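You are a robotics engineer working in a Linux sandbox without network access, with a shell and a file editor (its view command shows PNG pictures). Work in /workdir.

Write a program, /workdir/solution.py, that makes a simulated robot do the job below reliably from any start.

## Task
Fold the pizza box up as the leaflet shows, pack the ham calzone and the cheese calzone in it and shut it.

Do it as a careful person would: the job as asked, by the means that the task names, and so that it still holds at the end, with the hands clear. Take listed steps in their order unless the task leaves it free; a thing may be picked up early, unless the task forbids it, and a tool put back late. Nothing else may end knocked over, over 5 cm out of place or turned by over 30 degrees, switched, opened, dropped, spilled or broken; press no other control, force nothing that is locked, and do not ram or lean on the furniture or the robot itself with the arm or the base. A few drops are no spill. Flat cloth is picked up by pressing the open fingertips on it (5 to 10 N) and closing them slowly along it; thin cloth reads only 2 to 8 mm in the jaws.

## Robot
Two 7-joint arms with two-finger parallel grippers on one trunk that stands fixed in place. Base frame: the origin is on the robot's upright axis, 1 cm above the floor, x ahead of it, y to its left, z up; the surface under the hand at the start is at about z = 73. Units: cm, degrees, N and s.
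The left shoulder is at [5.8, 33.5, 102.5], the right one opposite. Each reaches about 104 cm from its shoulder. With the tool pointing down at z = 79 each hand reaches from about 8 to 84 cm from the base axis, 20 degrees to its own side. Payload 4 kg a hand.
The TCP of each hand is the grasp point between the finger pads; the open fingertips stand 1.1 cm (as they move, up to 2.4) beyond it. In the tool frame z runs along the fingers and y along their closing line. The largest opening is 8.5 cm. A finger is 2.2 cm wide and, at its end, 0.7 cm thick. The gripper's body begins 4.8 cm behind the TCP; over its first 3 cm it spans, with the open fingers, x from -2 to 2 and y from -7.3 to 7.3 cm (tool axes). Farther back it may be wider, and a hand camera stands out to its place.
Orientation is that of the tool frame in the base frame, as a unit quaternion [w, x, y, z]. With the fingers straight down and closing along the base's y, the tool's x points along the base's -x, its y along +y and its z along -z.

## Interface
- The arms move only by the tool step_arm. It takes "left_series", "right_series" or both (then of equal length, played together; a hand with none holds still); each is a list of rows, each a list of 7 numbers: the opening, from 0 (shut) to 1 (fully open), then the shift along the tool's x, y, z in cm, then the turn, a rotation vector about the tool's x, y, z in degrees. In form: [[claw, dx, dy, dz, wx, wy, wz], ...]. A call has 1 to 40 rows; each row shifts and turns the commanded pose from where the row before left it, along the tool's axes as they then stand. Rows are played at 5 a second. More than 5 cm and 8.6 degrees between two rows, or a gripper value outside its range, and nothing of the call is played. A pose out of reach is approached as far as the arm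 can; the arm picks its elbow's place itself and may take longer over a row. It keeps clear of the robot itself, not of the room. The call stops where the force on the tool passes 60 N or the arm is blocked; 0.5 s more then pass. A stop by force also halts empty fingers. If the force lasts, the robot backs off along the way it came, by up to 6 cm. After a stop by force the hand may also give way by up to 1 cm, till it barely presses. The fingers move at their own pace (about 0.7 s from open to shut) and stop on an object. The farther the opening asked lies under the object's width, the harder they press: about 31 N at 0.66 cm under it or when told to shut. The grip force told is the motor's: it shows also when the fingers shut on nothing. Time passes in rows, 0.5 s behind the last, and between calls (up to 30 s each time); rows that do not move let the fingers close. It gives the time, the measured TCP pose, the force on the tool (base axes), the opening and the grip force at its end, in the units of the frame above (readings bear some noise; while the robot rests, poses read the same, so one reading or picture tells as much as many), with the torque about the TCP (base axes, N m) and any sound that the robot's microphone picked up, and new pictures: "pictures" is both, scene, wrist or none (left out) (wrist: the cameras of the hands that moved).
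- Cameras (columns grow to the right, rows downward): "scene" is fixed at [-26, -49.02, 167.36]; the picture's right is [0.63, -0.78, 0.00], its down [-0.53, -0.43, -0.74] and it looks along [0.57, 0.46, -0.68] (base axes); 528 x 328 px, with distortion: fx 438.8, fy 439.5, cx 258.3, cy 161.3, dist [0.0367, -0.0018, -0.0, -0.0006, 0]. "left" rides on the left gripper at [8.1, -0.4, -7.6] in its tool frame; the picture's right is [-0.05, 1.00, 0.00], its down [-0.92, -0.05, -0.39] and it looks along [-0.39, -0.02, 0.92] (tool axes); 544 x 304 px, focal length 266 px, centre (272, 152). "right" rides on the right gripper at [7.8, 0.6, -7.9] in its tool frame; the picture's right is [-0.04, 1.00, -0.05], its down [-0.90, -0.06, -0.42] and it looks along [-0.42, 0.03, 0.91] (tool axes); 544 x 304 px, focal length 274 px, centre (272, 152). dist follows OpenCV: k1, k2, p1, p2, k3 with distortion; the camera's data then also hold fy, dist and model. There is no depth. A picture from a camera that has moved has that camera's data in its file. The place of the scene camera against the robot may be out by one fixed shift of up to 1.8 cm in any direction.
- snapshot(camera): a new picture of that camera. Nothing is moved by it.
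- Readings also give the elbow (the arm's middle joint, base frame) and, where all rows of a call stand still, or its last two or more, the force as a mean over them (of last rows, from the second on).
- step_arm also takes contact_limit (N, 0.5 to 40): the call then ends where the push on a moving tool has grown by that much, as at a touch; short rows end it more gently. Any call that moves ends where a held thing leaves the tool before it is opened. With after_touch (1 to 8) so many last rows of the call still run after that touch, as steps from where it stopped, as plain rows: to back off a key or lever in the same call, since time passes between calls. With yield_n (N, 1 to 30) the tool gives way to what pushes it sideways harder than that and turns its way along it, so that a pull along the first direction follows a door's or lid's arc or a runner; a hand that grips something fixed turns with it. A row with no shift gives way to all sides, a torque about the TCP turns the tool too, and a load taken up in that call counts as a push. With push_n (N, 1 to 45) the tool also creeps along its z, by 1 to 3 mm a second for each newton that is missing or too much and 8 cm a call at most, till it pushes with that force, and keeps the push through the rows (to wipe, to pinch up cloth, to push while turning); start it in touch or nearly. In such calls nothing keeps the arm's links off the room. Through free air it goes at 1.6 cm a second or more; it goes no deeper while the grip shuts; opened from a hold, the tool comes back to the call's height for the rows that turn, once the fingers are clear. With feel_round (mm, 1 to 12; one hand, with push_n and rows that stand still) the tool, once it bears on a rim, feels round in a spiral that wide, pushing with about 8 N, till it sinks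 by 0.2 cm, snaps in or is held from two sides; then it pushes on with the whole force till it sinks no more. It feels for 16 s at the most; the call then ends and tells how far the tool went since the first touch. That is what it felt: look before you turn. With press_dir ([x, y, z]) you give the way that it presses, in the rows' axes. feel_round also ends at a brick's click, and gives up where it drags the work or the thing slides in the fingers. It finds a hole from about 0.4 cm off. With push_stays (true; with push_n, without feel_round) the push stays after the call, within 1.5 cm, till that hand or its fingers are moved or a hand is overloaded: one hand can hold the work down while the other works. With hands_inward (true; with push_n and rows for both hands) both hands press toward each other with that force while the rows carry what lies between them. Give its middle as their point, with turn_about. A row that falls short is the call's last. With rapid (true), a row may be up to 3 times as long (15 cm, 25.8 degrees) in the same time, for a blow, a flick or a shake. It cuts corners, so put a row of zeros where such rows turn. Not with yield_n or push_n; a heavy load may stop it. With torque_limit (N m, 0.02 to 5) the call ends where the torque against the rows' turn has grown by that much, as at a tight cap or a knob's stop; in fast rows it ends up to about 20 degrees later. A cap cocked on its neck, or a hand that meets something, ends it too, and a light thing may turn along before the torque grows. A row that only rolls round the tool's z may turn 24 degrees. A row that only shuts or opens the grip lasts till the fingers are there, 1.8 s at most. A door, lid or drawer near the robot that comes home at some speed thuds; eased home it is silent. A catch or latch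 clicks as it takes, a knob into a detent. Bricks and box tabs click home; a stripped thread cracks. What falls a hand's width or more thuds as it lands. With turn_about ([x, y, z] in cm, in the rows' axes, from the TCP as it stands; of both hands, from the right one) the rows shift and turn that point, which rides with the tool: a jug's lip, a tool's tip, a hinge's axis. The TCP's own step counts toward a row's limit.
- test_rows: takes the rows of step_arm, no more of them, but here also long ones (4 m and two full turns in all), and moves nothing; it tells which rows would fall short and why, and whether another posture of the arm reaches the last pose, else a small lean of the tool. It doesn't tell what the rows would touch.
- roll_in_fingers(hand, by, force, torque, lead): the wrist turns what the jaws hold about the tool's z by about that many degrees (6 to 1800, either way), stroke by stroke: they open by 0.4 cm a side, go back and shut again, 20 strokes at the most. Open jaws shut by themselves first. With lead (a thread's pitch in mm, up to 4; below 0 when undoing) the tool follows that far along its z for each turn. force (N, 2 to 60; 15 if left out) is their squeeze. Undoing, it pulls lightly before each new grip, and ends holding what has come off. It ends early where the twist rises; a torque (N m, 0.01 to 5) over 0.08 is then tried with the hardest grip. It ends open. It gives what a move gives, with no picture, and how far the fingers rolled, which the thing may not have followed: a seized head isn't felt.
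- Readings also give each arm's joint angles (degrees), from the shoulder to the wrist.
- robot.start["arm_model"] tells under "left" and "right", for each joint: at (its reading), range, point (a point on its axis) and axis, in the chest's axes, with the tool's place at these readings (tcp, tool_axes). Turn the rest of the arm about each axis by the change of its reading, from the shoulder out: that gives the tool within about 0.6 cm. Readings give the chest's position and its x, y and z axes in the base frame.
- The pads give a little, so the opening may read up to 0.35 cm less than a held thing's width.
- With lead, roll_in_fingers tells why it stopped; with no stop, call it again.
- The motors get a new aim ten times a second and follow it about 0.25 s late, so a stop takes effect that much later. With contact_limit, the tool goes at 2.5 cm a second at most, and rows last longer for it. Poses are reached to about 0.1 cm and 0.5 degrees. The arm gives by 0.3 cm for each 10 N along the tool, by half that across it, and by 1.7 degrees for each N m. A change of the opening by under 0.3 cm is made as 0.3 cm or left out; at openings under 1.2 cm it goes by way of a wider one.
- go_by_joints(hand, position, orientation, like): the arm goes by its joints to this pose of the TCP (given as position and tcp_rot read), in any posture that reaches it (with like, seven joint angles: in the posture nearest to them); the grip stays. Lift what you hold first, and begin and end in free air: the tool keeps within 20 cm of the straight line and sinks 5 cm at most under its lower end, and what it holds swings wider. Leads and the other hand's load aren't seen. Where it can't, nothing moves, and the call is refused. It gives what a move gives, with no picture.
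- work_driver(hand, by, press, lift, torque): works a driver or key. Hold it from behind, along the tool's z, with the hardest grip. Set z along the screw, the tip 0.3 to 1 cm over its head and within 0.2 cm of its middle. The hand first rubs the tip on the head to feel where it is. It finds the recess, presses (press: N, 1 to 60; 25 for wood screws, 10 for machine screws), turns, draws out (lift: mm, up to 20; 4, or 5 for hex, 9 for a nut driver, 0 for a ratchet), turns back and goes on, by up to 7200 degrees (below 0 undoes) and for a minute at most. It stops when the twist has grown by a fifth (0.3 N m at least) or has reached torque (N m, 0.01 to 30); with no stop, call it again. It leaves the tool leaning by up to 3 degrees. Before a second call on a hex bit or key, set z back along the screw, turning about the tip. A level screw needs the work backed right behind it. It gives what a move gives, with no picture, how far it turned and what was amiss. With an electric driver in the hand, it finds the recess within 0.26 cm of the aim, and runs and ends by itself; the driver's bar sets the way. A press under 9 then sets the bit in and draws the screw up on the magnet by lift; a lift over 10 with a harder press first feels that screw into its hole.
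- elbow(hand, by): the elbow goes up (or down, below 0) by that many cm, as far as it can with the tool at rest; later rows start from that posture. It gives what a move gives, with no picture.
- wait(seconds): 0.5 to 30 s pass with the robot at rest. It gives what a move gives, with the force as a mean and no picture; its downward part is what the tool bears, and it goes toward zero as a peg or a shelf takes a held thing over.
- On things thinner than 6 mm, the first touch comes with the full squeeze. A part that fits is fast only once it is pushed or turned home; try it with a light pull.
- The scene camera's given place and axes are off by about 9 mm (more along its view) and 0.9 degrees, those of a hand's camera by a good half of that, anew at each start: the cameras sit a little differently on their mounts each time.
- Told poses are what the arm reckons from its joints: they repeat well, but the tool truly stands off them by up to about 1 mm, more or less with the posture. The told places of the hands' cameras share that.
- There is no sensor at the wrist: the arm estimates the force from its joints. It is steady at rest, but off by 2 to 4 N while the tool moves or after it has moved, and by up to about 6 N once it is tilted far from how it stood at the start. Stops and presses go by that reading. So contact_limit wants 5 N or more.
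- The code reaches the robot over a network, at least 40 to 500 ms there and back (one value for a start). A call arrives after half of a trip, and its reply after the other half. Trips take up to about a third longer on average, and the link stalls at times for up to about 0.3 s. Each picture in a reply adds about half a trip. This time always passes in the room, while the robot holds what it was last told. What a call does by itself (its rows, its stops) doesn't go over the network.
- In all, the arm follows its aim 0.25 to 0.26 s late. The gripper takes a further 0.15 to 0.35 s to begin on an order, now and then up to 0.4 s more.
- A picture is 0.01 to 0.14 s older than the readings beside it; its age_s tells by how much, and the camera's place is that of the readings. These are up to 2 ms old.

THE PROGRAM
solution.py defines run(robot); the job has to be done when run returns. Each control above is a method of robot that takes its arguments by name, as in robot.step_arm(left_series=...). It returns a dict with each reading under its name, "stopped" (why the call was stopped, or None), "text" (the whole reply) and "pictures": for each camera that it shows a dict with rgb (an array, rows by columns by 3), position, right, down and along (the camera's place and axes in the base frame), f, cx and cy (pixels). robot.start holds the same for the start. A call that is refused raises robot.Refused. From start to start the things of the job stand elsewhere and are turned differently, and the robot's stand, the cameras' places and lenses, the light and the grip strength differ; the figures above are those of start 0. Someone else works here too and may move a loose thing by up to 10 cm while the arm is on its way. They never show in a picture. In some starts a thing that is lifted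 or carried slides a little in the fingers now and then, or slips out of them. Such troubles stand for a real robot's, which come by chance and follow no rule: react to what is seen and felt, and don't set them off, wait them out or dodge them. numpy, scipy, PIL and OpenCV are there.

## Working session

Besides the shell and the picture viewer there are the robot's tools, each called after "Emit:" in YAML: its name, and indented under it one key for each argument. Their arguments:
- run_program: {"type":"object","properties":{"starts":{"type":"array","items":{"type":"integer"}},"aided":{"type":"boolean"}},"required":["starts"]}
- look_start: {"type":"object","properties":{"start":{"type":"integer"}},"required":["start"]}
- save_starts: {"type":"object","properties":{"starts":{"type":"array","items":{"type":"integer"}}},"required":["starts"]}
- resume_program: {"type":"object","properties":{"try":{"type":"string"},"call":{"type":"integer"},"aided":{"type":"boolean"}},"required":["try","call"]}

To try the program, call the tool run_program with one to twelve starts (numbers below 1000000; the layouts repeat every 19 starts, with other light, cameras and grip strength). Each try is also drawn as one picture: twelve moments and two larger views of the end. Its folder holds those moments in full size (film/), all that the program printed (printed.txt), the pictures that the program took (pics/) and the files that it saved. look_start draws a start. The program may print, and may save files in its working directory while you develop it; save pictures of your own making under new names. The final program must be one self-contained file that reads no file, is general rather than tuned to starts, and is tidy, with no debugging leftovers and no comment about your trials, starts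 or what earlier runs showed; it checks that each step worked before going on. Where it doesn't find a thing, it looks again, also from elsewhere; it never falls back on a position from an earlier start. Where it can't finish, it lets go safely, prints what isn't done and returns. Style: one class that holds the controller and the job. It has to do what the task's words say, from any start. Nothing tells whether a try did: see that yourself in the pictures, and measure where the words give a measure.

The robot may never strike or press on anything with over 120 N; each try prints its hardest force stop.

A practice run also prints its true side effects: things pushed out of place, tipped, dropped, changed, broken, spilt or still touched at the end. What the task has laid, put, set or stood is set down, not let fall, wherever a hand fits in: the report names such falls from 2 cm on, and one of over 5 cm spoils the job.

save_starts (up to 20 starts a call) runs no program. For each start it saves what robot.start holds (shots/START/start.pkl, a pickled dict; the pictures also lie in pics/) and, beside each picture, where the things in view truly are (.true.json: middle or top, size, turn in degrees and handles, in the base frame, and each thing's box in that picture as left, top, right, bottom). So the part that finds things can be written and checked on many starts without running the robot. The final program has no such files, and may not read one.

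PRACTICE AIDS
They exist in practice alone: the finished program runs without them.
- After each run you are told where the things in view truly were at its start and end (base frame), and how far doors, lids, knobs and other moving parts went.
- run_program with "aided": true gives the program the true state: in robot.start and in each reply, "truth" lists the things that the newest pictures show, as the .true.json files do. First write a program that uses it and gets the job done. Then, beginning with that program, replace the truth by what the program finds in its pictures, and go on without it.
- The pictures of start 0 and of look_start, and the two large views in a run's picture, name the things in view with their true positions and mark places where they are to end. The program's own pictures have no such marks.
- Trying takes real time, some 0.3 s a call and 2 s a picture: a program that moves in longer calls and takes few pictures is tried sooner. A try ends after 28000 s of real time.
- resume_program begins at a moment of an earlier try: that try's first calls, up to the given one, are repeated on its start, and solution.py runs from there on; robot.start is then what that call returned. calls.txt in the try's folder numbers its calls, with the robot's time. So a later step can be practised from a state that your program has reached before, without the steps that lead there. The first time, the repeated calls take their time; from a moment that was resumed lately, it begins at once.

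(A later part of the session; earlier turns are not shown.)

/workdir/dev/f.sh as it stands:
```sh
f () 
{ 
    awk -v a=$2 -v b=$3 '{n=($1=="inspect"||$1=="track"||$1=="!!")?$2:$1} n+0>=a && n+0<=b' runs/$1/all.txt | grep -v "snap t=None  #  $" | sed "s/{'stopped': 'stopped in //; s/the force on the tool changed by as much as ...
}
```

```bash
cd /workdir && cat src/70_job.py
```

```text
    # ---- Packing ----

    @staticmethod
    def rim_of(place, yaw):
        return place + CALZONE @ turn(Z, -yaw)

    def carry_poses(self, calzone, berth, grip, spin, high):
        """The calzone's places and yaws on its way into the box, and the poses of the hand that holds it."""
        start, goal = calzone.place, self.to_base(berth + Z * 0.1)
        level = max(self.table + high, start[2] + 4.5)
        aloft = [(np.r_[(start + (goal - start) * part)[:2], level], part) for part in np.linspace(0, 1, 7)]
        way = [(place, calzone.yaw + spin * part) for place, part in
               [(start + Z * 9, 0), (start, 0), *aloft, (goal + Z * 4, 1), (goal, 1)]]
        tips = (np.clip(4 * grip[0, 2], -0.6, 0.6), 0, 0.2 + abs(grip[2, :2]) @ (FINGER_WIDTH / 2, 2.4))
        return way, [self.jaws(self.to_box(place + turn(Z, yaw) @ tips), turn(Z, yaw - self.box[2]) @ grip, 4.5)[:2]
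                     for place, yaw in way]

    def plan_carry(self, calzone, berth, others):
        """Plans a grip across the calzone and a way into the box that touches neither card nor other food."""
        food = np.reshape([self.rim_of(other.place, other.yaw) for other in others], (-1, 3))
        card, strokes = self.to_base(self.card_points(self.folds)), []
        for heading, lean, yaw, high in product((0, 180), range(-36, 37, 9), (90, 270), (5.6, 22)):
            spin = (self.box[2] + yaw - calzone.yaw + 180) % 360 - 180
            tag = attitude(heading, lean), spin, high
            way, poses = self.carry_poses(calzone, berth, *tag)
            balls = np.array([place + HAND_BALLS[:, :3] @ axes.T for place, axes in poses])
            swept = np.vstack([self.rim_of(*each) for each in way[2:-2]])
            if min(self.gap(balls, np.vstack([card, food + Z * 2]), 0.6, first=2).min(), norm(swept[:, None] - card).min() - 1) > 0:
                strokes.append((poses, abs(lean) / 10 + abs(spin) / 120 + high / 4, tag))
        plan = self.plan_solo(strokes)
        fingers = calzone.place + np.outer((-3.4, 3.4), turn(Z, calzone.yaw) @ Y)
        plan.cost += 10 * max(0, 2 - norm(fingers[:, None] - food).min(initial=9))
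        plan.calzone, plan.berth = calzone, berth
        return plan

    def plan_packing(self):
        """Prefers the nearer calzone and the farther berth, so that neither calzone passes over the other."""
        def rank(plan):
            start = self.to_box(plan.calzone.place)
            return plan.cost + norm(start) / 2 - norm(start - plan.berth) / 4

        return min((self.plan_carry(calzone, berth, [other for other in self.packed + self.loose if other is not calzone])
                    for calzone, berth in product(self.loose, self.berths or BERTHS)), key=rank)

    def take_softly(self, hand, place, axes):
        """Sets the fingertips down beside the calzone, which is widest at its foot, and lifts it with the least squeeze."""
        self.descend(hand, (place + Z * 3, axes))
        if self.touches(hand, (place + Z * 0.3, axes), 0.3):
            raise RuntimeError("the fingers do not fit round a calzone")
        self.set_jaws(hand, 5.4)
        any(self.touches(hand, (place - Z * deep, axes), 0.08) for deep in (0.9, 1.8))
        self.gripping, place = hand, self.aim[hand][0] + Z * 0.22
        for width in (4.44, 4.3, 4.16):
            for slack in (0.96, 0.64, 0.32, 0):
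                self.glide(hand, [(place, axes, width + slack)])
            any(self.glide(hand, [(place + Z * 0.8, axes)], pace=0.15) for _ in range(3))
            if np.mean([self.robot.wait(seconds=0.5)[hand + "_finger_force"] for _ in range(4)]) > 0.7:
                return
            self.touches(hand, (place + Z * 0.1, axes), 0.15)
        raise RuntimeError("the fingers get no hold of a calzone")

    def pack_one(self, plan):
        self.take_places(plan)
        hand, calzone, (grip, spin, high) = plan.hand, plan.calzone, plan.tag
        self.set_jaws(hand, 6.1)
        if calzone.place[2] > self.table + PERCHED:
            near = self.find_perched(self.view(hand), calzone.place)
        else:
            near = self.find_calzones(self.view(hand), calzone.place, 1, least=0.33)
        if not near or cos(near[0].yaw - calzone.yaw) < 0.96:
            raise RuntimeError("a calzone is not where it was")
        seen = max(near[0], calzone, key=lambda each: each.score)
        spin += (calzone.yaw - seen.yaw + 180) % 360 - 180
        _, grasp, *way, goal = self.carry_poses(seen, plan.berth, grip, spin, high)[1]
        self.take_softly(hand, *grasp)
        while not self.glide(hand, way, pace=1):
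            self.slipped_at = self.pose(hand)[0] - Z * 4
            way = way[np.argmin([norm(place - self.pose(hand)[0]) for place, _ in way]):]
        self.touches(hand, goal, 0.3)
        self.let_go()
        self.glide(hand, way[-1:], pace=1)

    def draw_nearer(self):
        """Draws the nearest calzone over the board with a finger if it lies too far off to be taken. Returns whether it did."""
        def distance(calzone):
            return min(norm((calzone.place - shoulder)[:2]) for shoulder in self.shoulder.values())

        calzone = min(self.loose, key=distance)
        if distance(calzone) < 73 or self.plan_packing().cost < AWKWARD:
            return False
        middle = min(self.patches, key=lambda patch: norm(patch - calzone.place), default=calzone.place)
        start, rim = self.to_box(calzone.place), self.to_box(self.rim_of(calzone.place, calzone.yaw))
        pull = (self.to_box(middle - 4 * X) - start) * (1, 1, 0)
        back = start - unit(pull) * ((start - rim) @ unit(pull)).max()
        points = [back + pull * part - unit(pull) * gap + Z * high
                  for part, gap, high in ((0, 2, 8), (0, 2, 0.5), (1, 0, 0.5), (1, 2, 0.5), (1, 2, 8))]
        plan = self.plan_solo([([self.finger(point, axes, unit(pull)) for point in points], cost, None)
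                               for axes, cost in attitudes(bearing(pull) + np.array([90, 270]), range(0, 360, 30), (14, 28, 40))])
        if plan.cost < np.inf:
            self.take_places(plan)
            self.descend(plan.hand, *plan.poses[1:])
        return plan.cost < np.inf

    def loose_calzones(self, wanted):
        """Looks where food fell or lay, and then all over the table, for calzones outside the box."""
        if self.slipped_at is not None:
            perched = self.find_perched(self.look(HANDS, self.slipped_at, 28), self.slipped_at)
            if perched:
                return perched
            self.slipped_at = None
        for headings in (None, (0, 180), (90, 270)):
            if headings:
                self.find_food([self.look(HANDS, self.table_middle, 52, headings)])
            found = []
            for patch in self.patches:
                view = self.look(HANDS, patch, 34)
                self.find_food([view])
                for calzone in self.find_calzones(view, patch, 16):
                    calzone.place[2] -= BOARD * (self.distance(calzone.place, "board") > 0)
                    outside = abs(self.to_box(calzone.place)[:2]).max() > HALF and self.on_table(calzone.place)
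                    if outside and all(norm(calzone.place - other.place) > 4 for other in found):
                        found.append(calzone)
            if len(found) >= wanted or found and headings:
                return sorted(found, key=lambda calzone: -calzone.score)[:wanted]
        raise RuntimeError("a calzone cannot be found")

    def pack(self):
        """Brings each calzone to a berth in the box; one that has fallen across both berths is laid anew first."""
        trouble = "they do not come to lie in the box"
        for _ in range(12):
            self.packed = self.find_calzones(self.inspect(), self.to_base(Z * CARD), 6)
            if len(self.packed) > 1:
                return
            rims = [self.to_box(self.rim_of(each.place, each.yaw)) for each in self.packed]
            self.berths = [berth for berth in BERTHS if all((rim[:, 0] * np.sign(berth[0])).max() < 0.1 for rim in rims)]
            try:
                self.loose = self.loose_calzones(2 - len(self.packed)) if self.berths else self.packed
                if not (self.berths and (self.draw_nearer() or self.make_reachable(["pack"], ["shut"]))):
                    self.pack_one(self.plan_packing())
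            except RuntimeError as error:
                trouble = self.note(error)
        raise RuntimeError(f"the calzones are not packed: {trouble}")

    # ---- The job ----

    def survey(self, pictures):
        """Finds the blank and the room, and calibrates the hand cameras on the blank and on a touch of it."""
        views = [self.view(camera, pictures.get(camera)) for camera in (*HANDS, "scene")]
        for some in views[:2], views[2:]:
            self.table, self.mounts = TABLE, {camera: np.zeros(6) for camera in self.mounts}
            if self.find_box(some, self.likely_poses(some), calibrate=True, table_doubt=1) > 0.65:
                break
        else:
            raise RuntimeError("the blank cannot be found")
        left, wall = self.find_wall(views[:1] if pictures else views)
        self.obstacles = {"wall": np.array([wall]), "unexplored": np.array([(*Z, self.table + STOVE_HEIGHT)])}
        self.table_middle = self.to_base((0, 0, 0)) + turn(Z, left) @ (self.box[:2] @ wall[:2] - wall[3] - 34, -6, 0)
        views = [self.look(["left"], self.table_middle, 52, [left + angle]) for angle in (90, 0)]
        if self.fit_box(views, calibrate=True, table_doubt=1) < 0.75:
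            raise RuntimeError("the blank does not lie still")
        self.find_room(views)
        views += [self.look(["left"], self.to_base((0, 6, 0)), 36, (-30, 0)), self.look(["right"], self.to_base((0, 6, 0)), 36)]
        self.perform(self.touch_blank())
        if self.fit_box(views, calibrate=True) < 0.75 or min(self.fit_box([view]) for view in views[::-1]) < 0.65:
            raise RuntimeError("the blank does not lie still")
        self.find_room(views)

    def touch_blank(self):
        """Feels how high the table is."""
        strokes = [([self.finger((0, y, high), attitude(heading)) for high in (10, -1.5)], abs(y) / 10, None)
                   for heading, y in product(range(0, 360, 45), (-5, 0, 10, 20)) if self.on_table(self.to_base((0, y, 0)), 2)]
        plan = self.plan_solo(strokes)
        hand, _ = yield plan
        place, axes = plan.poses[1]
        self.glide(hand, [(place + Z * 3.5, axes)])
        if self.glide(hand, [(place, axes)], pace=0.15, contact_limit=6):
            raise RuntimeError("the finger does not reach the table")
        self.table = self.pose(hand)[0][2] - TIP - CARD

    def step(self, name):
        steps = {"top": self.crease_top, "front": self.raise_front, "inner": self.roll_inner_wall,
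                 "flap": self.raise_flap, "back": self.crease_back, "lid": self.raise_back,
                 "pack": lambda: iter([self.plan_packing()]), "shut": self.shut_lid}
        for sx in (-1, 1):
            steps |= {f"side{sx}": partial(self.raise_side, sx), f"wing{sx}": partial(self.raise_wing, sx)}
            steps |= {f"ear{sx}{sy}": partial(self.turn_ear, sx, sy) for sy in (-1, 1)}
        return steps[name]()

    def perform(self, step, plan=None):
        plan = plan or next(step)
        self.take_places(plan)
        self.track_box(HANDS if plan.pin else [plan.hand])
        with suppress(StopIteration):
            step.send((plan.hand, plan.tag))
        self.free_hands()

    def after(self, name):
        """The fold angles that a step is expected to leave."""
        if name not in RESTS:
            return dict.fromkeys(self.folds, 90.0) if name == "shut" else self.folds
        return self.folds | {name: RESTS[name]} | FOLLOWERS.get(name, {})

    def effort(self, due, later, box, limit=np.inf):
        """How awkward the steps that are due, and a little the later ones, would be with the box at this pose."""
        kept, self.box, effort = (self.box, self.folds), box, 0
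        for name in due + later:
            if effort < limit:
                cost, self.folds = next(self.step(name)).cost, self.after(name)
                effort = max(effort, cost) if name in due else effort + np.clip(cost - AWKWARD + 1, 0, 1)
        self.box, self.folds = kept
        return effort

    def slides(self, spot):
        """Yields ways to slide the box, with their tolls: short ones first that bring a box point in easy reach."""
        card = np.vstack([along_line(outline, 3) for outline in self.panels(self.folds).values()])
        middle = np.array([(0, (card[:, 1].min() + card[:, 1].max()) / 2, 0)])
        moves = np.moveaxis(np.mgrid[-30:17:2, -36:25:2, -220:221:10], 0, -1)
        boxes = self.box + moves + self.to_base(middle) - self.spread(self.box + moves * Z, middle)[..., 0, :]
        points = self.spread(boxes, card)
        clearances = self.distance(points).min(-1)
        free = (clearances > 1.2) & self.on_table(self.spread(boxes, np.array([(0, -3, 0), (0, 7, 0)])), 4).all(-1)
        steps = norm(np.moveaxis(np.mgrid[-1:2, -1:2, -1:2], 0, -1)) * 0.06
        tolls = np.where(moves.any(-1), 99.0, 0)
        for _ in range(45):
            onward = grey_erosion(tolls, structure=-steps, mode="nearest") + np.maximum(3 - clearances, 0) / 30
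            tolls = np.where(free, np.minimum(tolls, onward), tolls)
        reach = np.max([norm((self.spread(boxes, spot[None]) - self.shoulder[hand])[..., 0, :2]) for hand in HANDS], 0)
        ranks = tolls + np.maximum(reach - 60, 0) / 4 + np.maximum(5 - clearances, 0) / 2 + 12 * (~self.on_table(points)).mean(-1)
        padded = np.pad(tolls, 1, constant_values=99)
        while ranks.min() < 99:
            cells = [np.unravel_index(ranks.argmin(), ranks.shape)]
            while tolls[cells[-1]]:
                near = padded[tuple(slice(i, i + 3) for i in cells[-1])] + np.where(steps, steps, 99)
                cells.append(tuple(np.add(cells[-1], np.unravel_index(near.argmin(), near.shape)) - 1))
            yield np.array([boxes[cell] for cell in cells[::-1]]), tolls[cells[0]]
            ranks += 2 * np.exp(-norm((moves - moves[cells[0]]) / (5, 5, 20)) ** 2)

    def make_reachable(self, due, later):
        """Slides the box to a better place if a step that is due would be awkward where it lies. Returns whether it did."""
        if self.effort(due, [], self.box) < AWKWARD:
            return False
        self.find_food([self.look(HANDS, patch, 40) for patch in self.patches or [self.table_middle]])
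        best, best_way = self.effort(due, later, self.box), None
        spot = Y * (-3 if due[0] in TRAY_STEPS else 17 if due[0] in LID_STEPS[:3] else 3)
        for tries, (way, toll) in enumerate(self.slides(spot)):
            if tries > (12 if best < AWKWARD else 50):
                break
            if next(self.slide_box(way)).cost < AWKWARD:
                effort = self.effort(due, later, way[-1], best - toll) + toll
                if effort < best:
                    best, best_way = effort, way
        if best_way is not None:
            self.perform(self.slide_box(best_way))
            self.inspect()
        return best_way is not None

    def fold(self, stage):
        """Folds the creases of one stage, the handiest first, until all are seen to stand."""
        trouble = "it springs back too far"
        for attempts_left in range(7, -1, -1):
            todo = [name for name, (_, least) in stage.items() if self.folds[name] < least]
            if not todo:
                return
            if not attempts_left:
                raise RuntimeError(f"the box is not folded ({', '.join(todo)}): {trouble}")
            phase = TRAY_STEPS if todo[0] in TRAY_STEPS else LID_STEPS
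            later = phase[phase.index(list(stage)[-1]) + 1:]
            try:
                if max(self.folds["side-1"], self.folds["side1"]) > 70:
                    self.make_reachable(todo, later)
                while todo:
                    steps = {name: self.step(name) for name in todo}
                    plans = {name: next(step) for name, step in steps.items()}
                    name = min(plans, key=lambda each: plans[each].cost)
                    self.perform(steps[name], plans[name])
                    self.folds = self.after(name)
                    todo.remove(name)
            except RuntimeError as error:
                trouble = self.note(error)
            self.inspect(stage)

    def shut(self):
        """Shuts the lid, and tries anew as long as a calzone can be seen or the lid stands ajar."""
        opened = self.folds
        for _ in range(5):
            trouble = None
            try:
                self.make_reachable(["shut"], [])
                self.perform(self.step("shut"))
            except RuntimeError as error:
                trouble = self.note(error)
            self.folds = dict(opened)
            if self.find_calzones(self.look(HANDS, self.to_base(-2 * Y), 40), self.to_base(Z * CARD), 12):
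                self.inspect(["lid"])
                continue
            self.folds = self.after("shut")
            self.inspect(["shut"])
            if not trouble and self.folds["back"] + self.folds["lid"] > 172:
                return
        raise RuntimeError(f"the lid is not shut: {trouble or 'it springs open'}")

    def do_job(self):
        try:
            self.survey(self.robot.start["pictures"])
        except RuntimeError as error:
            self.note(error)
            self.survey({})
        for stage in STAGES:
            self.fold(stage)
        self.pack()
        self.shut()

    def note(self, error):
        return error


def run(robot):
    packer = PizzaBoxPacker(robot)
    try:
        packer.do_job()
    except (RuntimeError, robot.Refused) as error:
        print(f"The job is not done: {error}.")
        with suppress(RuntimeError, robot.Refused):
            packer.free_hands()
```

```bash
cd /workdir && cat dev/full.py dev/off.py dev/py; . dev/f.sh; f 087_start121 108 131 170
```

```text
def main(robot):
    s=Shadow(robot); s.patience=5
    s.do_job(); log('DONE',s.robot.n,s.reading['t'],s.ferr(['back','lid','flap']))
"""Offline access to the views saved by Shadow."""
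import sys,glob,pickle,json,time
from core import *
from PIL import Image
np.set_printoptions(precision=1,suppress=True,linewidth=200)
def load(run,n):
    d=f'/workdir/runs/{run}'; reading,T,B,D=pickle.load(open(f'{d}/view{n}.pkl','rb'))
    s=PizzaBoxPacker.__new__(PizzaBoxPacker); s.__dict__.update(D); s.reading=reading; s.T=T; s.B=B
    eyes={h:s.pose(h)[0]+s.pose(h)[1]@s.cameras[h][0] for h in HANDS}
    F=[f for f in sorted(glob.glob(d+'/pics/*t.png'),key=lambda p:int(p.split('/')[-1].split('_')[0])) if norm(json.load(open(f[:-4]+'.json'))['position']-eyes[f.split('_')[-1][:-4]])<.15]
    ns=sorted(int(f.split('view')[-1][:-4]) for f in glob.glob(d+'/view*.pkl')); A=sorted(glob.glob(d+'/pics/*t.png'),key=lambda p:int(p.split('/')[-1].split('_')[0]))
    f=min(F,key=lambda f:abs(A.index(f)-len(A)-ns.index(n)+len(ns)))
    pic=json.load(open(f[:-4]+'.json')); pic['rgb']=np.array(Image.open(f).convert('RGB')); s.file=f
    s.v=s.view(f.split('_')[-1][:-4],pic); s.v.rgb=pic['rgb']
    return s
def overlay(s,v=None,k=2):
    v=v or s.v; im=cv2.resize(v.rgb,None,fx=k,fy=k,interpolation=cv2.INTER_CUBIC)
    keep,lift,*_=s.seen_rims(s.to_box(v.place),s.folds)
    for p in s.project(v,s.to_base(s.rims(s.folds)[0][keep]+lift)): cv2.circle(im,tuple(np.int32((p+.5)*k)),2,(255,0,0),-1)
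    return im
def sheet(ims,cols=2,out='/workdir/v/a.png'):
    ims=list(ims); ims+= [ims[0]*0]*(-len(ims)%cols)
    Image.fromarray(np.vstack([np.hstack(ims[i:i+cols]) for i in range(0,len(ims),cols)])).save(out)
#!/bin/sh
cd /workdir/dev; PYTHONPATH=/workdir/dev:$PYTHONPATH exec python3 "$@"
108 go_b l[7.7 0.1 8.1] F[0 0 0] # 
 track 109 0.95 moved[0.1 -0.2 0.3] err[0.1 -0.1 0.2]
110 step l[7.7 0.2 8.2] F[0 0 0] w2.48 g0 # 
111 step l[7.8 0. 1.2] F[0 0 0] w2.48 g0 # 
112 step l[7.8 0. 1.1] F[0 0 0] w0.27 g16 # RS=90 piz[40. 21.6 73.2 8. 0.] 
113 step l[11.3 0.7 1.2] F[0 0 -2] w0.27 g16 # piz[44.8 19.2 73.2 38. 0.] 
114 step l[7.8 0. 1.2] F[-1 -1 -2] w2.48 g0 # RS=88 
115 step l[7.8 0. 12.] F[1 0 -2] w2.48 g0 # 
116 step l[7.8 0. 12.] F[1 0 -2] # 
117 go_b l[-2.3 -4.3 22.3] F[-1 0 -1] # 
 inspect 118 0.90 err[0.1 0.1 0.1] 
118 raise_panel front r c2.5 lean 0 26
119 go_b l[-0.6 2.5 8.8] F[1 0 -2] # 
 track 120 1.01 moved[-0.1 -0.3 -0.1] err[-0.2 -0. -0.1]
121 step l[-0.3 2.6 1.6] F[0 -2 0] # 
122 step l[-0.4 2.7 0.5] F[0 -3 38] # 
!! 122 the right hand finds no free way < perform perform take_places travel
123 step l[-0.4 2.7 1.5] F[0 -3 -2] # 
124 step l[-0.4 2.7 8.1] F[0 -1 -3] # 
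125 go_b l[-2.4 -4.3 22.5] F[1 2 0] # 
 inspect 126 0.90 err[0.1 0.1 0.1] FW=0/0
126 raise_panel front r c2.5 lean 0 26
127 go_b l[-0.6 2.4 8.8] F[1 -1 -1] # 
 track 128 0.99 moved[-0.1 -0.2 -0.1] err[-0.2 0. -0.]
129 step l[-0.3 2.5 1.5] F[2 0 -1] # 
130 step l[-0.4 2.6 0.5] F[1 0 38] # 
!! 130 the right hand finds no free way < perform perform take_places travel
131 step l[-0.4 2.6 1.5] F[0 -1 -2] # 
```

```bash
cd /workdir && cat src/30_box.py src/40_fold.py
```

```text
    # ---- The box as a model ----

    def to_base(self, points):
        return np.asarray(points, float) @ turn(Z, self.box[2]).T + (*self.box[:2], self.table)

    def to_box(self, points):
        return (np.asarray(points, float) - (*self.box[:2], self.table)) @ turn(Z, self.box[2])

    def spread(self, boxes, points):
        """Where box points lie in the base frame for each of many poses of the box."""
        return points @ turn(Z, -boxes[..., 2]) + (boxes * (1, 1, 0) + Z * self.table)[..., None, :]

    @staticmethod
    def panels(folds):
        """The outline of each panel in the box frame, at the middle of the card, for these fold angles."""
        front, top, inner = -HALF - WALL, -HALF - WALL - WALL_TOP, -HALF - WALL - WALL_TOP - INNER_WALL
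        back, edge = HALF + WALL, HALF + WALL

        def mirrored(*half):
            return list(half) + [(-x, y) for x, y in reversed(half)]

        # name: parent, a point on the crease, the way out from it, outline
        parts = {
            "floor": (None, None, None, mirrored((HALF, -HALF), (HALF, HALF))),
            "front": ("floor", (0, -HALF), -Y, mirrored((HALF, -HALF), (HALF, front))),
            "top": ("front", (0, front), -Y, mirrored((7.3, front), (7.3, top))),
            "inner": ("top", (0, top), -Y, mirrored((7.3, top), (7.1, inner), (5.8, inner), (5.6, inner - 0.27),
                                                    (2.7, inner - 0.27), (2.5, inner))),
            "back": ("floor", (0, HALF), Y, mirrored((HALF, HALF), (HALF, back))),
            "lid": ("back", (0, back), Y, mirrored((LID_HALF, back), (LID_HALF, LID_END))),
            "flap": ("lid", (0, LID_END), Y, mirrored((6.7, LID_END), (5.5, LID_END + FLAP)))}
        for sx in (-1, 1):
            side = [(HALF, -EAR_CREASE), (edge, -EAR_CREASE), (edge, EAR_CREASE), (HALF, EAR_CREASE)]
            wing = [(LID_HALF, 12.4), (8.5, 12.9), (9.6, 14.0), (10.3, 15.2), (LID_HALF + WING, 16.3),
                    (LID_HALF + WING, 24.2), (LID_HALF, 25.4)]
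            parts[f"side{sx}"] = "floor", (sx * HALF, 0), sx * X, np.array(side) * (sx, 1)
            parts[f"wing{sx}"] = "lid", (sx * LID_HALF, 0), sx * X, np.array(wing) * (sx, 1)
            for sy, end in ((-1, EAR_CREASE + FRONT_EAR), (1, EAR_CREASE + BACK_EAR)):
                ear = [(7.8, EAR_CREASE), (7.8, end), (10.8, end), (11.8, end - 2), (11.8, EAR_CREASE)]
                parts[f"ear{sx}{sy}"] = f"side{sx}", (0, sy * EAR_CREASE), sy * Y, np.array(ear) * (sx, sy)
        outlines = {}
        for name, (_, _, _, outline) in parts.items():
            points, link = np.c_[outline, np.full(len(outline), CARD / 2)], name
            while link != "floor":
                parent, crease, out, _ = parts[link]
                pivot = np.r_[crease, CARD / 2]
                points, link = (points - pivot) @ turn(np.cross(out, Z), folds[link]).T + pivot, parent
            outlines[name] = points
        return outlines

    def card_points(self, folds):
        """Points on the rims of the panels that stand off the table."""
        points = np.vstack([along_line(outline, 1.2) for outline in self.panels(folds).values()])
        return points[points[:, 2] > 1.5]

    def finger(self, point, axes, facing=(0, 0, 0)):
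        """The pose that puts the shut fingers' tip on a box point: its lowest rim, or the one toward `facing`."""
        lead = axes.T @ (facing - Z / 2)
        rim = np.clip(lead[:2] * 8, -1, 1) * (FINGER_WIDTH / 2, FINGER_THICKNESS)
        axes = turn(Z, self.box[2]) @ axes
        return self.to_base(point) - axes @ (*rim, TIP), axes

    def jaws(self, point, axes, width):
        """The pose and opening that put the middle between the open fingertips on a box point."""
        tip = TIP + 5.715 * (np.sqrt(1 - (width / 11.43 - 0.103) ** 2) - 0.9947)
        axes = turn(Z, self.box[2]) @ axes
        return self.to_base(point) - axes[:, 2] * tip, axes, width

    # ---- Planning: a stroke is a list of key poses, with a cost and a tag that names it ----

    def pin_choices(self, spots, folds):
        """Poses that put the lowest corner of the shut fingers on a spot (x, y, z, cost) and keep off raised card."""
        leans = [(0, 0)] + list(product((14, 26, 38), range(0, 360, 30)))
        choices = list(product(range(0, 360, 45), leans))
        axes = np.array([attitude(heading, *lean) for heading, lean in choices])
        corners = np.c_[np.clip(-8 * axes[:, 2, :2], -1, 1) * (FINGER_WIDTH / 2, FINGER_THICKNESS),
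                        np.full(len(axes), TIP)]
        spots = np.repeat(np.array(spots, float), len(axes), 0)
        copies = len(spots) // len(axes)
        places = spots[:, :3] - np.tile(np.einsum("nij,nj->ni", axes, corners), (copies, 1))
        costs = spots[:, 3] + np.tile([(lean / 30) ** 2 for _, (lean, _) in choices], copies)
        axes = np.tile(axes, (copies, 1, 1))
        balls = places[:, None] + HAND_BALLS[:, :3] @ np.swapaxes(axes, 1, 2)
        card = np.vstack([self.card_points(each) for each in folds])
        keep = self.gap(balls, card, 0.9, first=0 if spots[0, 2] < 1 else 2) > 0
        keep &= self.on_table(self.to_base(spots[:, :3]), 1.5)
        return self.to_base(places[keep])[:, None], turn(Z, self.box[2]) @ axes[keep, None], costs[keep]

    @staticmethod
    def stacked(strokes):
        places, axes = (np.array([[pose[part] for pose in poses] for poses, _, _ in strokes]) for part in (0, 1))
        return places, axes, [cost for _, cost, _ in strokes]

    def plan_solo(self, strokes, hands=HANDS):
        """Picks the hand and the stroke that suit each other best."""
        best = SimpleNamespace(cost=np.inf)
        for hand in hands if strokes else ():
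            work = self.postures(hand, *self.stacked(strokes))
            if len(work.costs) and work.costs[0] < best.cost:
                poses, _, tag = strokes[work.index[0]]
                best = SimpleNamespace(cost=work.costs[0], hand=hand, poses=poses, tag=tag, swivel=work.swivels[0],
                                       balls=work.balls[0], pin=None)
        return best

    def pick_pin(self, pins, hold, stroke_balls, limit=np.inf):
        """The best of the holder's postures that leaves room for a stroke of the other arm, or None."""
        alive = np.arange(min(np.searchsorted(hold.costs, limit), 1200))
        gaps = np.full(len(alive), 99.0)
        for balls in stroke_balls[::-1]:
            gaps = np.minimum(gaps, self.gap(hold.balls[alive, 0], balls, RADII))
            alive, gaps = alive[gaps > 0.3], gaps[gaps > 0.3]
        arm = stroke_balls[:, WRIST_BALL:]
        arms = self.gap(hold.balls[alive, 0], arm.reshape(-1, 3), np.tile(RADII[WRIST_BALL:], len(arm)), first=WRIST_BALL)
        costs = hold.costs[alive] + np.maximum(0, 2.5 - gaps) + np.maximum(0, 3 - arms / 3) ** 2
        if costs.min(initial=np.inf) >= limit:
            return None
        best = alive[costs.argmin()]
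        return SimpleNamespace(cost=costs.min(), swivel=hold.swivels[best], balls=hold.balls[best],
                               pose=(pins[0][hold.index[best], 0], pins[1][hold.index[best], 0]))

    def plan_pair(self, strokes, pins, alone=0):
        """Picks a hand, a stroke and a pin for the other hand. The first `alone` poses are passed without the pin."""
        best = SimpleNamespace(cost=np.inf)
        for hand in HANDS if strokes else ():
            work = self.postures(hand, *self.stacked(strokes))
            if not len(work.costs) or work.costs[0] > best.cost:
                continue
            places, axes, costs = pins
            strain = np.maximum(norm((places - self.shoulder[OTHER[hand]])[:, 0, :2]) - PIN_REACH + 2, 0) / 4
            hold = self.postures(OTHER[hand], places, axes, costs + strain)
            for index, swivel, balls, cost in zip(work.index, work.swivels, work.balls, work.costs):
                pin = self.pick_pin(pins, hold, balls[alone:], best.cost - cost)
                if pin:
                    poses, _, tag = strokes[index]
                    best = SimpleNamespace(cost=cost + pin.cost, hand=hand, poses=poses, tag=tag, swivel=swivel,
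                                           balls=balls, pin=pin)
        return best

    def take_places(self, plan):
        """Brings the working hand to where its stroke begins, after the other has pinned the box if that is planned."""
        if plan.cost == np.inf:
            raise RuntimeError("the work is out of reach")
        if plan.pin:
            holder, (place, axes), balls = OTHER[plan.hand], plan.pin.pose, plan.pin.balls
            self.travel(holder, (place + Z * 8, axes), plan.pin.swivel, np.vstack([balls, balls + Z * 8]))
            self.track_box([holder])
            self.pin(holder, *plan.pin.pose)
        self.travel(plan.hand, plan.poses[0][:2], plan.swivel, plan.balls)

    # ---- Folding: each step yields its plan, and goes on once the hands have taken their places ----

    def plan_stroke(self, points, choices, spots, support, **after):
        """Plans a stroke through box points. The `support` point has to lie on the table."""
        strokes = [([self.finger(point, axes) for point in points], cost, axes)
                   for axes, cost in choices if self.on_table(self.to_base(support))]
        return self.plan_pair(strokes, self.pin_choices(spots, [self.folds, self.folds | after]))

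    def at_crease(self, crease, out, axes):
        """Two ways to name a pose of the finger's leading rim: by distance and height, or behind a tilted panel."""
        axes = turn(np.cross(out, Z), 2) @ axes

        def at(far, high):
            return self.finger(np.r_[crease, high] + out * far, axes, -out)

        def behind(angle, radius):
            return at(radius * cos(angle) + CARD / 2 * sin(angle), radius * sin(angle) + CARD / 2 * (1 - cos(angle)))

        return at, behind

    def follow_holder(self):
        """The pinned box goes along where the holding hand gives way."""
        place, axes = self.pose(self.pinning)
        shift = (place - self.aim[self.pinning][0]) * (1, 1, 0)
        self.box, self.aim[self.pinning] = self.box + shift, (place, axes)

    def lift_edge(self, hand, at, length):
        """Bears on a flat panel's edge and leads it up by friction, time and again, until the finger gets below it.

        A long panel is pushed only lightly on the way up, lest it buckle at its other creases.
        """
        def pressing(radius, angle, force, depth=0.1):
            place, axes = at(radius * cos(angle), radius * sin(angle) - depth)
            push = turn(np.cross(out, Z), angle) @ (Z * CREASE_TORQUE / length * min(angle / 20, 1) - out * force)
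            return place + give @ push, axes

        out, give, flat = at(1, 0)[0] - at(0, 0)[0], self.give(hand), 0
        for vigour in (1, 1, 1.15, 1.3, 1.5, 1.5):
            idle, force, depth = self.force(hand), min(480 / length ** 2, 18) * vigour, 0.22 * vigour ** 2
            self.stroke(hand, [at(length + 0.7, 0.8), at(length + 0.7, -depth), pressing(length, 0, max(force, 16), depth)], rest=1)
            self.follow_holder()
            reach = (self.pose(hand)[0] - at(0, 0)[0]) @ out
            if (self.force(hand) - idle) @ (out - Z / 2) < 5:
                if flat or vigour > 1.4:
                    return
                continue
            self.stroke(hand, [pressing(reach, angle, force) for angle in range(0, 41 if reach < flat - 0.25 else 61, 10)])
            if reach < flat - 0.25:
                return
            flat = max(flat, reach)
            self.stroke(hand, [at(length * 0.7, length * 0.9), at(length + 0.7, length * 0.55)])
        raise RuntimeError("the finger finds no hold on the card's edge")

    def raise_panel(self, name, crease, out, length, peak, spots):
        """Lifts a flat panel until the finger gets behind it, then bends it over to `peak` degrees."""
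        keys = (length + 2, 8), (length + 2, 0), (length / 2 * cos(peak), max(length * sin(peak), 1.5))
        heading = bearing(out)
        overhangs = not self.on_table(self.to_base(np.r_[crease, 0] + out * (length + 1)), 1)
        choices = [(axes, cost + AWKWARD * overhangs)
                   for axes, cost in attitudes((heading, heading + 180), (heading - 90, heading + 90))]
        hand, axes = yield self.plan_stroke([np.r_[crease, high] + out * far for far, high in keys], choices, spots,
                                            np.r_[crease, 0] + out, **{name: min(peak, 80)})
        at, behind = self.at_crease(crease, out, axes)
        self.descend(hand, at(length + 1, 6.5), at(length + 1, 1.5))
        self.lift_edge(hand, at, length)
        self.glide(hand, [behind(angle, length - 0.9) for angle in np.linspace(45, peak, 9)], 0.5, 10, contact_limit=40)
        self.stroke(hand, [*(behind(angle, length - 0.6) for angle in np.linspace(min(peak, 150), 70, 5)),
                           at(length / 2, max(length + 1.5, 7))])

    def raise_side(self, sx):
        spots = [(-sx * x, y, CARD, abs(y) / 4) for x, y in ((4.5, 0), (4.5, 3.5), (4.5, -3.5), (2.5, 0))]
        return self.raise_panel(f"side{sx}", (sx * HALF, 0), sx * X, WALL, 185, spots)

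    def raise_wing(self, sx):
        spots = [(-sx * x, 20 + y, CARD, abs(y) / 4) for x, y in ((4, 0), (4, 3), (4, -3.5), (2.5, 0))]
        return self.raise_panel(f"wing{sx}", (sx * LID_HALF, 20), sx * X, WING, 177, spots)

    def raise_flap(self):
        spots = [(x, 15, CARD, abs(x) / 4) for x in (-3, -1.5, 0, 1.5, 3)]
        return self.raise_panel("flap", (0, LID_END), Y, FLAP, 112, spots)

    def turn_ear(self, sx, sy):
        """Sweeps an ear round the end of its side wall into the box."""
        keys = np.array([(12, 6.5, 8), (12, 6.5, 1.2), (8, 10.5, 1.2), (5, 5, 1.2)]) * (sx, sy, 1)
        spots = [(-sx * x, -sy * y, CARD, 0) for x, y in ((4.5, 0), (4, 4), (0, 4), (4, -3), (-3, 4))]
        hand, axes = yield self.plan_stroke(keys, attitudes(range(0, 360, 90), range(0, 360, 90), [14]), spots, (0, 0, 0))

        def behind(angle, high=1.2, gap=0.0):
            along, facing = np.array([-sx * sin(angle), sy * cos(angle), 0]), np.array([sx * cos(angle), sy * sin(angle), 0])
            gap += CARD / 2 + abs(facing @ axes)[:2] @ (FINGER_WIDTH / 2, FINGER_THICKNESS) + 3 * max(facing @ axes[:, 2], 0)
            return self.jaws((sx * 7.75, sy * EAR_CREASE, high) + 3.2 * along + gap * facing, axes, 0)

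        self.descend(hand, behind(-60, 6.5, 1.5), behind(-60, gap=1.5))
        self.glide(hand, [behind(angle) for angle in np.linspace(-60, 155, 15)], pace=0.8, rest=6)
        self.glide(hand, [*(behind(angle) for angle in np.linspace(155, 80, 5)), behind(80, 7)], pace=1.2)

    def raise_front(self):
        return self.raise_panel("front", (0, -HALF), -Y, FRONT, 90, FRONT_PINS)

    def astride(self, outer, inner, axes):
        """The pose and opening that put the two fingertips on these (y, z) points, a little toward the camera's side."""
        span, (y, z) = np.subtract(inner, outer), np.add(inner, outer) / 2
        middle = 2 * axes[0, 0], y, z + abs(axes[2, 0]) * FINGER_WIDTH / 2
        return self.jaws(middle, turn(X, np.degrees(np.arctan2(span[1], span[0]))) @ axes, norm(span))

    def plan_astride(self, keys, points=()):
        """Plans a stroke of the open jaws across the front wall, after one of the shut fingers through `points`."""
        strokes = [([self.finger(point, axes) for point in points] + [self.astride(*tips, axes) for tips in keys], cost, axes)
                   for heading in (0, 180) for axes, cost in attitudes([heading], [heading], (12, 24))]
        spots = [(x, y + 1, z, cost) for x, y, z, cost in FRONT_PINS]
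        return self.plan_pair(strokes, self.pin_choices(spots, [self.folds]))

    def crease_top(self):
        """Pinches the upright front down to the wall's top and swings the wall out, which breaks that crease alone."""
        def pinching(angle):
            tip = -HALF - WALL * cos(angle), CARD + (WALL - 0.15) * sin(angle)
            return self.astride(tip, tip, axes)

        lead = [((-16.5, high), (-9, high)) for high in (10, 3.5)]
        for angle, inner in ((40, -8.6), (55, -8.4), (70, -7.5), (90, -6.5)):
            lead.append(((-HALF - 0.3 - FRONT * cos(angle), FRONT * sin(angle) - 2), (inner, FRONT * sin(angle) - 2)))
        lead.append(((-8.2, WALL + CARD + 0.2), (-6.9, WALL + CARD + 0.2)))
        hand, axes = yield self.plan_astride([lead[0], lead[-1], ((-12, 1), (-12, 1))])
        self.set_jaws(hand, 7.5)
        self.descend(hand, *(self.astride(*tips, axes) for tips in lead))
        self.gripping = hand
        self.stroke(hand, [pinching(90)], rest=5)
        if self.reading[hand + "_width"] < 0.05:
            raise RuntimeError("the jaws miss the front wall")
        self.stroke(hand, [pinching(angle) for angle in range(80, 0, -15)], rest=8)
        self.stroke(hand, [pinching(angle) for angle in (20, 35, 48)])
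        self.let_go()
        self.rise(hand, 10)

    def roll_inner_wall(self):
        """Presses the ears down, rolls the inner wall over them between the jaws and rocks it until its tabs click."""
        def rock(*tilts):
            for tilt in tilts:
                width = self.reading[hand + "_width"]
                middle = 2 * axes[0, 0], -7.8 + width / 2 + min(tilt, 0) * 0.03, 0.9 + abs(axes[2, 0]) * FINGER_WIDTH / 2
                self.stroke(hand, [self.jaws(middle, turn(X, tilt) @ axes, width)[:2]], pace=0.3, rest=1)

        shut = [(tip, tip) for tip in ((-16, 10), (-16, 5), (-11.7, 6.2), (-9.3, 6.8), (-7, 6.6), (-5.2, 5.6), (-4.3, 4.8))]
        outer = (-9.5, 5.6), (-9.3, 3.3), (-7.8, 2.7), (-7.9, 2.1), (-8, 1.3), (-8, 0.7)
        inner = (-4, 4.7), (-3.9, 4.2), (-3.7, 3.8), (-4.1, 2.2), (-4.7, 1.3), (-5.4, 0.7)
        keys = [*shut, *zip(outer, inner)]
        on_ears = [(sx * x, -7.4, z) for sx in (-1, 1) for x, z in ((5, 10), (6.9, 5.4), (5, 4.15), (5, 10))]
        hand, axes = yield self.plan_astride([keys[i] for i in (0, 7, 9, 12)], on_ears[:3:2] + on_ears[6:7])
        self.stroke(hand, [self.finger(point, axes) for point in on_ears], limit=25)
        self.clicks = 0
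        self.stroke(hand, [self.astride(*tips, axes) for tips in keys], limit=25)
        self.gripping = hand
        self.set_jaws(hand, 0)
        if self.reading[hand + "_width"] > 3.4:
            raise RuntimeError("the inner wall does not go over the ears")
        for _ in range(8):
            rock(-8, 10)
            if self.clicks:
                break
        else:
            raise RuntimeError("the tabs do not click home")
        self.folds = self.after("inner")
        rock(-8, 10, 0)
        self.let_go()
        self.withdraw(hand)
        top, top_axes = self.finger((0, -7.3, WALL + CARD), axes)
        self.glide(hand, [(top + shift, top_axes) for shift in (Z * 2.5, 0, self.give(hand) @ Z * -36)], 0.4, contact_limit=38)

    @staticmethod
    def on_lid(back, lid, far, deep):
        """The box point that lies `far` along the lid and `deep` on its inner side, for these fold angles."""
        return (0, HALF, CARD / 2) + turn(X, back) @ (Y * WALL + turn(X, lid) @ (0, far, deep))

    def behind_lid(self, back, lid, short):
        """The place for the rim of an upright finger that bears on the lid's outer side, `short` of its end."""
        overhangs = back + lid < 90
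        return self.on_lid(back, lid, LID - short * (not overhangs), -CARD / 2) - Z * short * overhangs

    def crease_back(self):
        """Takes a wing in the jaws and swings the lid and the back wall up as one piece."""
        def holding(sx, axes, angle, back_off=0.0):
            axes = turn(X, min(angle, 40)) @ axes
            point = self.on_lid(angle, 0, 6.7, 1.2) + X * sx * (LID_HALF + 0.05) - axes[:, 2] * back_off
            return self.jaws(point, axes, 0)[:2]

        strokes = [([holding(sx, attitude(heading, lean, 90), *key) for key in ((0, 7), (0,), (55,), (30, 6))],
                    0, (sx, attitude(heading, lean, 90))) for sx, heading, lean in product((-1, 1), (90, 270), (10, 20))]
        spots = [(x, y, CARD, 0) for x, y in product((-3.5, 0, 3.5), (-2.5, 1))]
        hand, (sx, axes) = yield self.plan_pair(strokes, self.pin_choices(spots, [self.folds | {"back": 90}]))
        self.set_jaws(hand, 2.5)
        self.descend(hand, holding(sx, axes, 0, 6), holding(sx, axes, 0))
        self.gripping = hand
        self.set_jaws(hand, 0)
        self.glide(hand, [holding(sx, axes, angle) for angle in np.linspace(0, 55, 12)], rest=5)
        self.glide(hand, [holding(sx, axes, angle) for angle in np.linspace(55, 27, 6)])
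        self.let_go()
        self.glide(hand, [holding(sx, axes, 27, 7)])

    def raise_back(self):
        """Pushes the lid from behind until the back wall stands and the lid's own crease is broken."""
        def behind(axes, angle, short, off=0.0):
            return self.finger(self.behind_lid(min(angle, 90), max(angle - 90, 0), short) + Y * off, axes, -Y)

        keys = (20, -8, 3), (20, 3.5, 3), (90, 2), (140, 2)
        strokes = [([behind(axes, *key) for key in keys], cost, axes) for axes, cost in attitudes((90, 270), (0, 180))]
        spots = [(x, -7.6, WALL + CARD, abs(x) / 8) for x in (-3, 0, 3)]
        hand, axes = yield self.plan_pair(strokes, self.pin_choices(spots, [self.folds | {"back": 90, "lid": 50}]))
        self.descend(hand, behind(axes, *keys[1]))
        self.glide(hand, [behind(axes, a, np.interp(a, (20, 60), (3.5, 2))) for a in range(20, 141, 5)], pace=1, rest=10)
        self.glide(hand, [*(behind(axes, a, 2) for a in range(130, 50, -10)), behind(axes, 55, -6)], pace=1.5)

    def shut_lid(self):
        """Leads the lid down with the rear jaw while the front jaw bends the flap in and the other hand backs the box."""
        angles = along_line([(self.folds["back"], self.folds["lid"]), (88, 44), (89, 66)], 6)
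        rears = [self.behind_lid(back, lid, 2.7)[1:] for back, lid in angles]
        lead = [(rear - (7, 0), rear) for rear in (rears[0] + (2.5, 8), rears[0] + (2.5, 0), *rears)]
        fronts = (-7.3, 9.7), (-7.1, 8.2), (-6.4, 7.1), (-6, 6.3), (-6.15, 5), (-7.2, 5), (-8.2, 5.2)
        rears = (66, 3.5), (67, 4), (69, 4.5), (72, 4.5), (81, 4.5), (87, 4.2), (87, 4.2)
        tuck = [(front, self.behind_lid(90, *rear)[1:]) for front, rear in zip(fronts, rears)]
        at_edge = not self.on_table(self.to_base(self.panels(self.folds)["floor"]), 2.5).all()
        strokes = [([self.astride(*tips, axes) for tips in (lead[0], lead[-1], tuck[0], tuck[3], tuck[-1])],
                    cost + AWKWARD * at_edge, axes) for axes, cost in attitudes((0, 180), (0, 180))]
        stops = [([self.finger(point, turn(X, -3) @ axes, -Y) for point in ((0, 7.4, 3.4), (0, 9.4, 11))], cost / 2, None)
                 for axes, cost in attitudes((90, 270), range(0, 181, 45))]
        plan = self.plan_pair(strokes, self.stacked(stops), alone=1)
        backing, plan.pin = getattr(plan, "pin", None), None
        hand, axes = yield plan
        backer, (stop, stop_axes), back_off = OTHER[hand], backing.pose, turn(Z, self.box[2]) @ Y * 2
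        self.set_jaws(hand, 7)
        try:
            self.stroke(hand, [self.astride(*tips, axes) for tips in lead], limit=20)
            self.folds = self.folds | {"back": 90, "lid": 66}
            if not self.try_travel(backer, (stop + back_off + Z * 7.6, stop_axes), backing.swivel):
                raise RuntimeError("the hand finds no way behind the box")
            self.descend(backer, (stop + back_off, stop_axes), (stop, stop_axes))
            self.stroke(hand, [self.astride(*tips, axes) for tips in tuck], pace=0.25, rest=3, limit=25)
        except RuntimeError:
            self.set_jaws(hand, 7)
            self.rise(hand, 21)
            raise
        self.folds = self.after("shut")
        self.withdraw(hand)
        self.stroke(hand, [self.finger((0, -4.5, WALL + CARD + high), axes) for high in (3, 0.1)], rest=5, limit=30)
        self.glide(backer, [(stop + back_off, stop_axes)], pace=0.8)

    def slide_box(self, way):
        """Takes a side wall in the jaws and slides the box over the table through a chain of poses."""
        def holding(sx, axes):
            place, axes = self.finger((sx * (HALF + 0.15), 0, 1.2), axes)
            place, axes = self.to_box(place), turn(Z, -self.box[2]) @ axes
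            poses = list(zip(self.spread(way, place[None])[:, 0], turn(Z, way[:, 2]) @ axes))
            return [(poses[0][0] + Z * 7, poses[0][1]), *poses, (poses[-1][0] + Z * 7, poses[-1][1])]

        strokes = [(holding(sx, axes), cost, (sx, axes)) for sx in (-1, 1) if self.folds[f"side{sx}"] > 70
                   for axes, cost in attitudes((90, 270), (90, 270), [20])]
        hand, grip = yield self.plan_solo(strokes)
        way[0] = self.box
        poses = holding(*grip)
        self.set_jaws(hand, 2.5)
        self.descend(hand, *poses[:2])
        self.gripping = hand
        self.set_jaws(hand, 0)
        self.glide(hand, poses[2:-1], pace=0.8, rest=2)
        self.box = way[-1]
```

```bash
cd /workdir && cat dev/mk.py; ls dev | tr '\n' ' '; echo; grep -n -A12 "def note" dev/shadow.py; ls runs/087_start121/*.pkl | grep dump; ls runs/087_start114/*.pkl runs/087_start124/*.pkl | grep dump; . dev/f.sh; f 087_start114 330 366 150;  f 087_start124 400 427 150
```

```text
"""mk.py final | mk.py EXPERIMENT.py [STATE.pkl]"""
import sys,glob,base64
s=''.join(open(f).read() for f in sorted(glob.glob('/workdir/src/*.py')))
open('/workdir/dev/core.py','w').write(s)
if len(sys.argv)>1:
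    if sys.argv[1]!='final':
        st=base64.b64encode(open(sys.argv[2],'rb').read()).decode() if len(sys.argv)>2 else ''
        s+=f'\nSTATE="{st}"\n'+open('/workdir/dev/dbg.py').read()+open(sys.argv[1]).read()
    compile(s,'s','exec'); open('/workdir/solution.py','w').write(s)
base0.py base1.py bench.py brief.py cal.pkl cal.py cal2.py col.py comp.py core.py dbg.py e1.py ed.py ev.py f.sh fake.py feas.py feas2.py feas2.sh feas3.py feas4.py first.py full.py insp.py judge2.py jumps.py kin.py last.sh lg.sh lifts.py logs.sh miss.py mk.py mont.py off.py pack_aided.py pins.py py res.sh rest.py seg.py sv.py tr.py vis.py x1.py x2.py x3.py 
runs/087_start121/dump122.pkl
runs/087_start121/dump130.pkl
runs/087_start121/dump138.pkl
runs/087_start121/dump146.pkl
runs/087_start121/dump154.pkl
runs/087_start121/dump162.pkl
runs/087_start114/dump359.pkl
runs/087_start114/dump364.pkl
runs/087_start114/dump369.pkl
runs/087_start114/dump374.pkl
runs/087_start114/dump379.pkl
runs/087_start114/dump384.pkl
runs/087_start124/dump414.pkl
runs/087_start124/dump425.pkl
runs/087_start124/dump436.pkl
runs/087_start124/dump447.pkl
runs/087_start124/dump458.pkl
330 step l[22.2 3.5 1.] F[2 0 -1] w4.48 g1 # 
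331 step l[22.1 3.5 1.8] F[2 0 -1] w4.48 g0 # 
332 wait # 
333 wait # 
334 wait # 
335 wait # 
336 step l[22.1 3.5 1.1] F[1 0 1] w4.48 g0 # 
337 step l[22.1 3.5 1.1] F[1 0 0] w5.27 g0 # 
338 step l[22.1 3.5 1.] F[1 0 0] w5.0 g0 # 
339 step l[22.1 3.5 1.] F[1 0 0] w4.68 g0 # 
340 step l[22.1 3.5 1.] F[1 0 1] w4.36 g1 # 
341 step l[22.2 3.4 1.8] F[0 1 -1] w4.32 g1 # che[34.1 -10.5 75.8 64. 7.] 
342 wait # 
343 wait # 
344 wait # 
345 wait # 
346 step l[22.1 3.4 4.9] F[1 1 0] w4.28 g0 # che[34.2 -11.9 75.2 74. 0.] row 5 (left hand): the held thing left the tool; the commanded pose is now th
347 step l[-2.9 0.4 4.6] F[4 1 1] w4.28 g0 # 
348 step l[-2.9 0.4 0.5] F[1 2 0] w4.28 g0 # 
349 step l[-2.9 0.4 0.7] F[1 2 0] w5.2 g0 # 
350 step l[-2.9 0.4 4.6] F[1 1 0] w5.2 g0 # 
351 step l[-2.9 0.4 12.3] F[1 1 -1] w5.2 g0 # 
352 step l[-2.8 0.4 12.] F[1 1 -1] # 
353 go_b l[1.5 7. 31.3] F[2 1 0] # 
 inspect 354 0.74 err[-0.1 -0. 0.3] 
355 go_b l[21.4 1.2 19.4] F[1 0 0] # 
357 go_b l[17.1 3.7 22.5] F[0 0 0] # 
358 pack [34.2 -11.6 74.] 72 -2.9 r c3.9 l0 spin-81 h5.6
359 go_b l[-12.1 27.6 21.5] F[2 1 0] # 
!! 359 the right hand finds no free way < pack_one pack_one take_places travel
360 go_b l[1.5 6.9 31.3] F[3 1 0] # 
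 inspect 361 0.76 err[-0.1 -0. 0.3] 
362 go_b l[19.7 7.6 23.2] F[1 0 1] # 
363 pack [34.3 -11.8 74.] 72 -2.9 r c3.9 l0 spin-81 h5.6
364 go_b l[4.9 22.2 31.6] F[2 1 -1] # 
!! 364 the right hand finds no free way < pack_one pack_one take_places travel
365 go_b l[1.4 7. 31.3] F[2 1 -1] # 
 inspect 366 0.74 err[-0. -0. 0.3] 
400 step l[2.8 0.9 5.1] F[-1 0 1] w5.4 g0 # 
401 step l[2.7 0.9 12.2] F[0 1 1] w5.4 g0 # 
402 step l[2.8 1. 11.9] F[-1 0 1] # 
403 go_b l[-4.3 0.6 17.] F[0 1 0] # 
404 go_b l[-31.6 10.2 11.7] F[1 0 1] # 
405 go_b r[-4.9 5.7 30.7] F[1 1 1] # 
 inspect 406 0.80 err[-0.1 0.3 0.1] 
406 shut_lid l c5.8 lean 1 
407 go_b r[-16.1 -29.8 21.6] F[1 2 2] # 
408 go_b l[-4.7 12.4 26.2] F[0 1 1] # 
409 go_b l[2. 14.6 21.2] F[0 -1 1] # 
 track 410 0.82 moved[0. -0.2 -0.] err[0. 0.2 0.1]
411 step l[1.8 14.7 22.] F[0 -1 1] w7.05 g0 # 
412 step l[2. 4.7 15.6] F[0 2 1] w7.05 g0 # LBE=88 BW=67 LID=29 
413 step l[2. -6.3 9.5] F[1 1 2] w7.08 g1 # RBE=90 LID=63 
414 step l[2.1 -6.4 21.7] F[1 0 0] w7.05 g0 # RBE=87 LID=27 
!! 414 the hand finds no way behind the box < perform perform shut_lid
415 step l[2.1 -6.3 20.9] F[0 0 0] # 
416 go_b l[-2.3 -2.3 28.5] F[0 0 0] # LBE=86 
418 go_b l[-2.6 7.5 31.7] F[1 0 1] # BW=45 
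 inspect 419 0.81 err[-0. -0. -0.4] LID=26/27
419 shut_lid l c5.7 lean 1 
420 go_b l[2. 14. 21.4] F[0 0 1] # 
 track 421 0.79 moved[0.1 0.2 -0.] err[-0. 0.2 -0.3]
422 step l[2. 13.8 22.2] F[-1 0 1] w7.08 g0 # 
423 step l[2.1 3.9 15.5] F[0 1 0] w7.08 g0 # LBE=88 BW=65 LID=35 
424 step l[2. -6.2 9.5] F[0 0 2] w7.08 g0 # RBE=90 LID=63 
425 step l[2. -6.2 21.8] F[0 1 0] w7.08 g0 # RBE=87 LID=29 
!! 425 the hand finds no way behind the box < perform perform shut_lid
426 step l[2.1 -6.2 21.] F[1 0 0] # 
427 go_b l[-2.3 -2.2 28.4] F[-1 0 2] # grep: dev/shadow.py: No such file or directory
```

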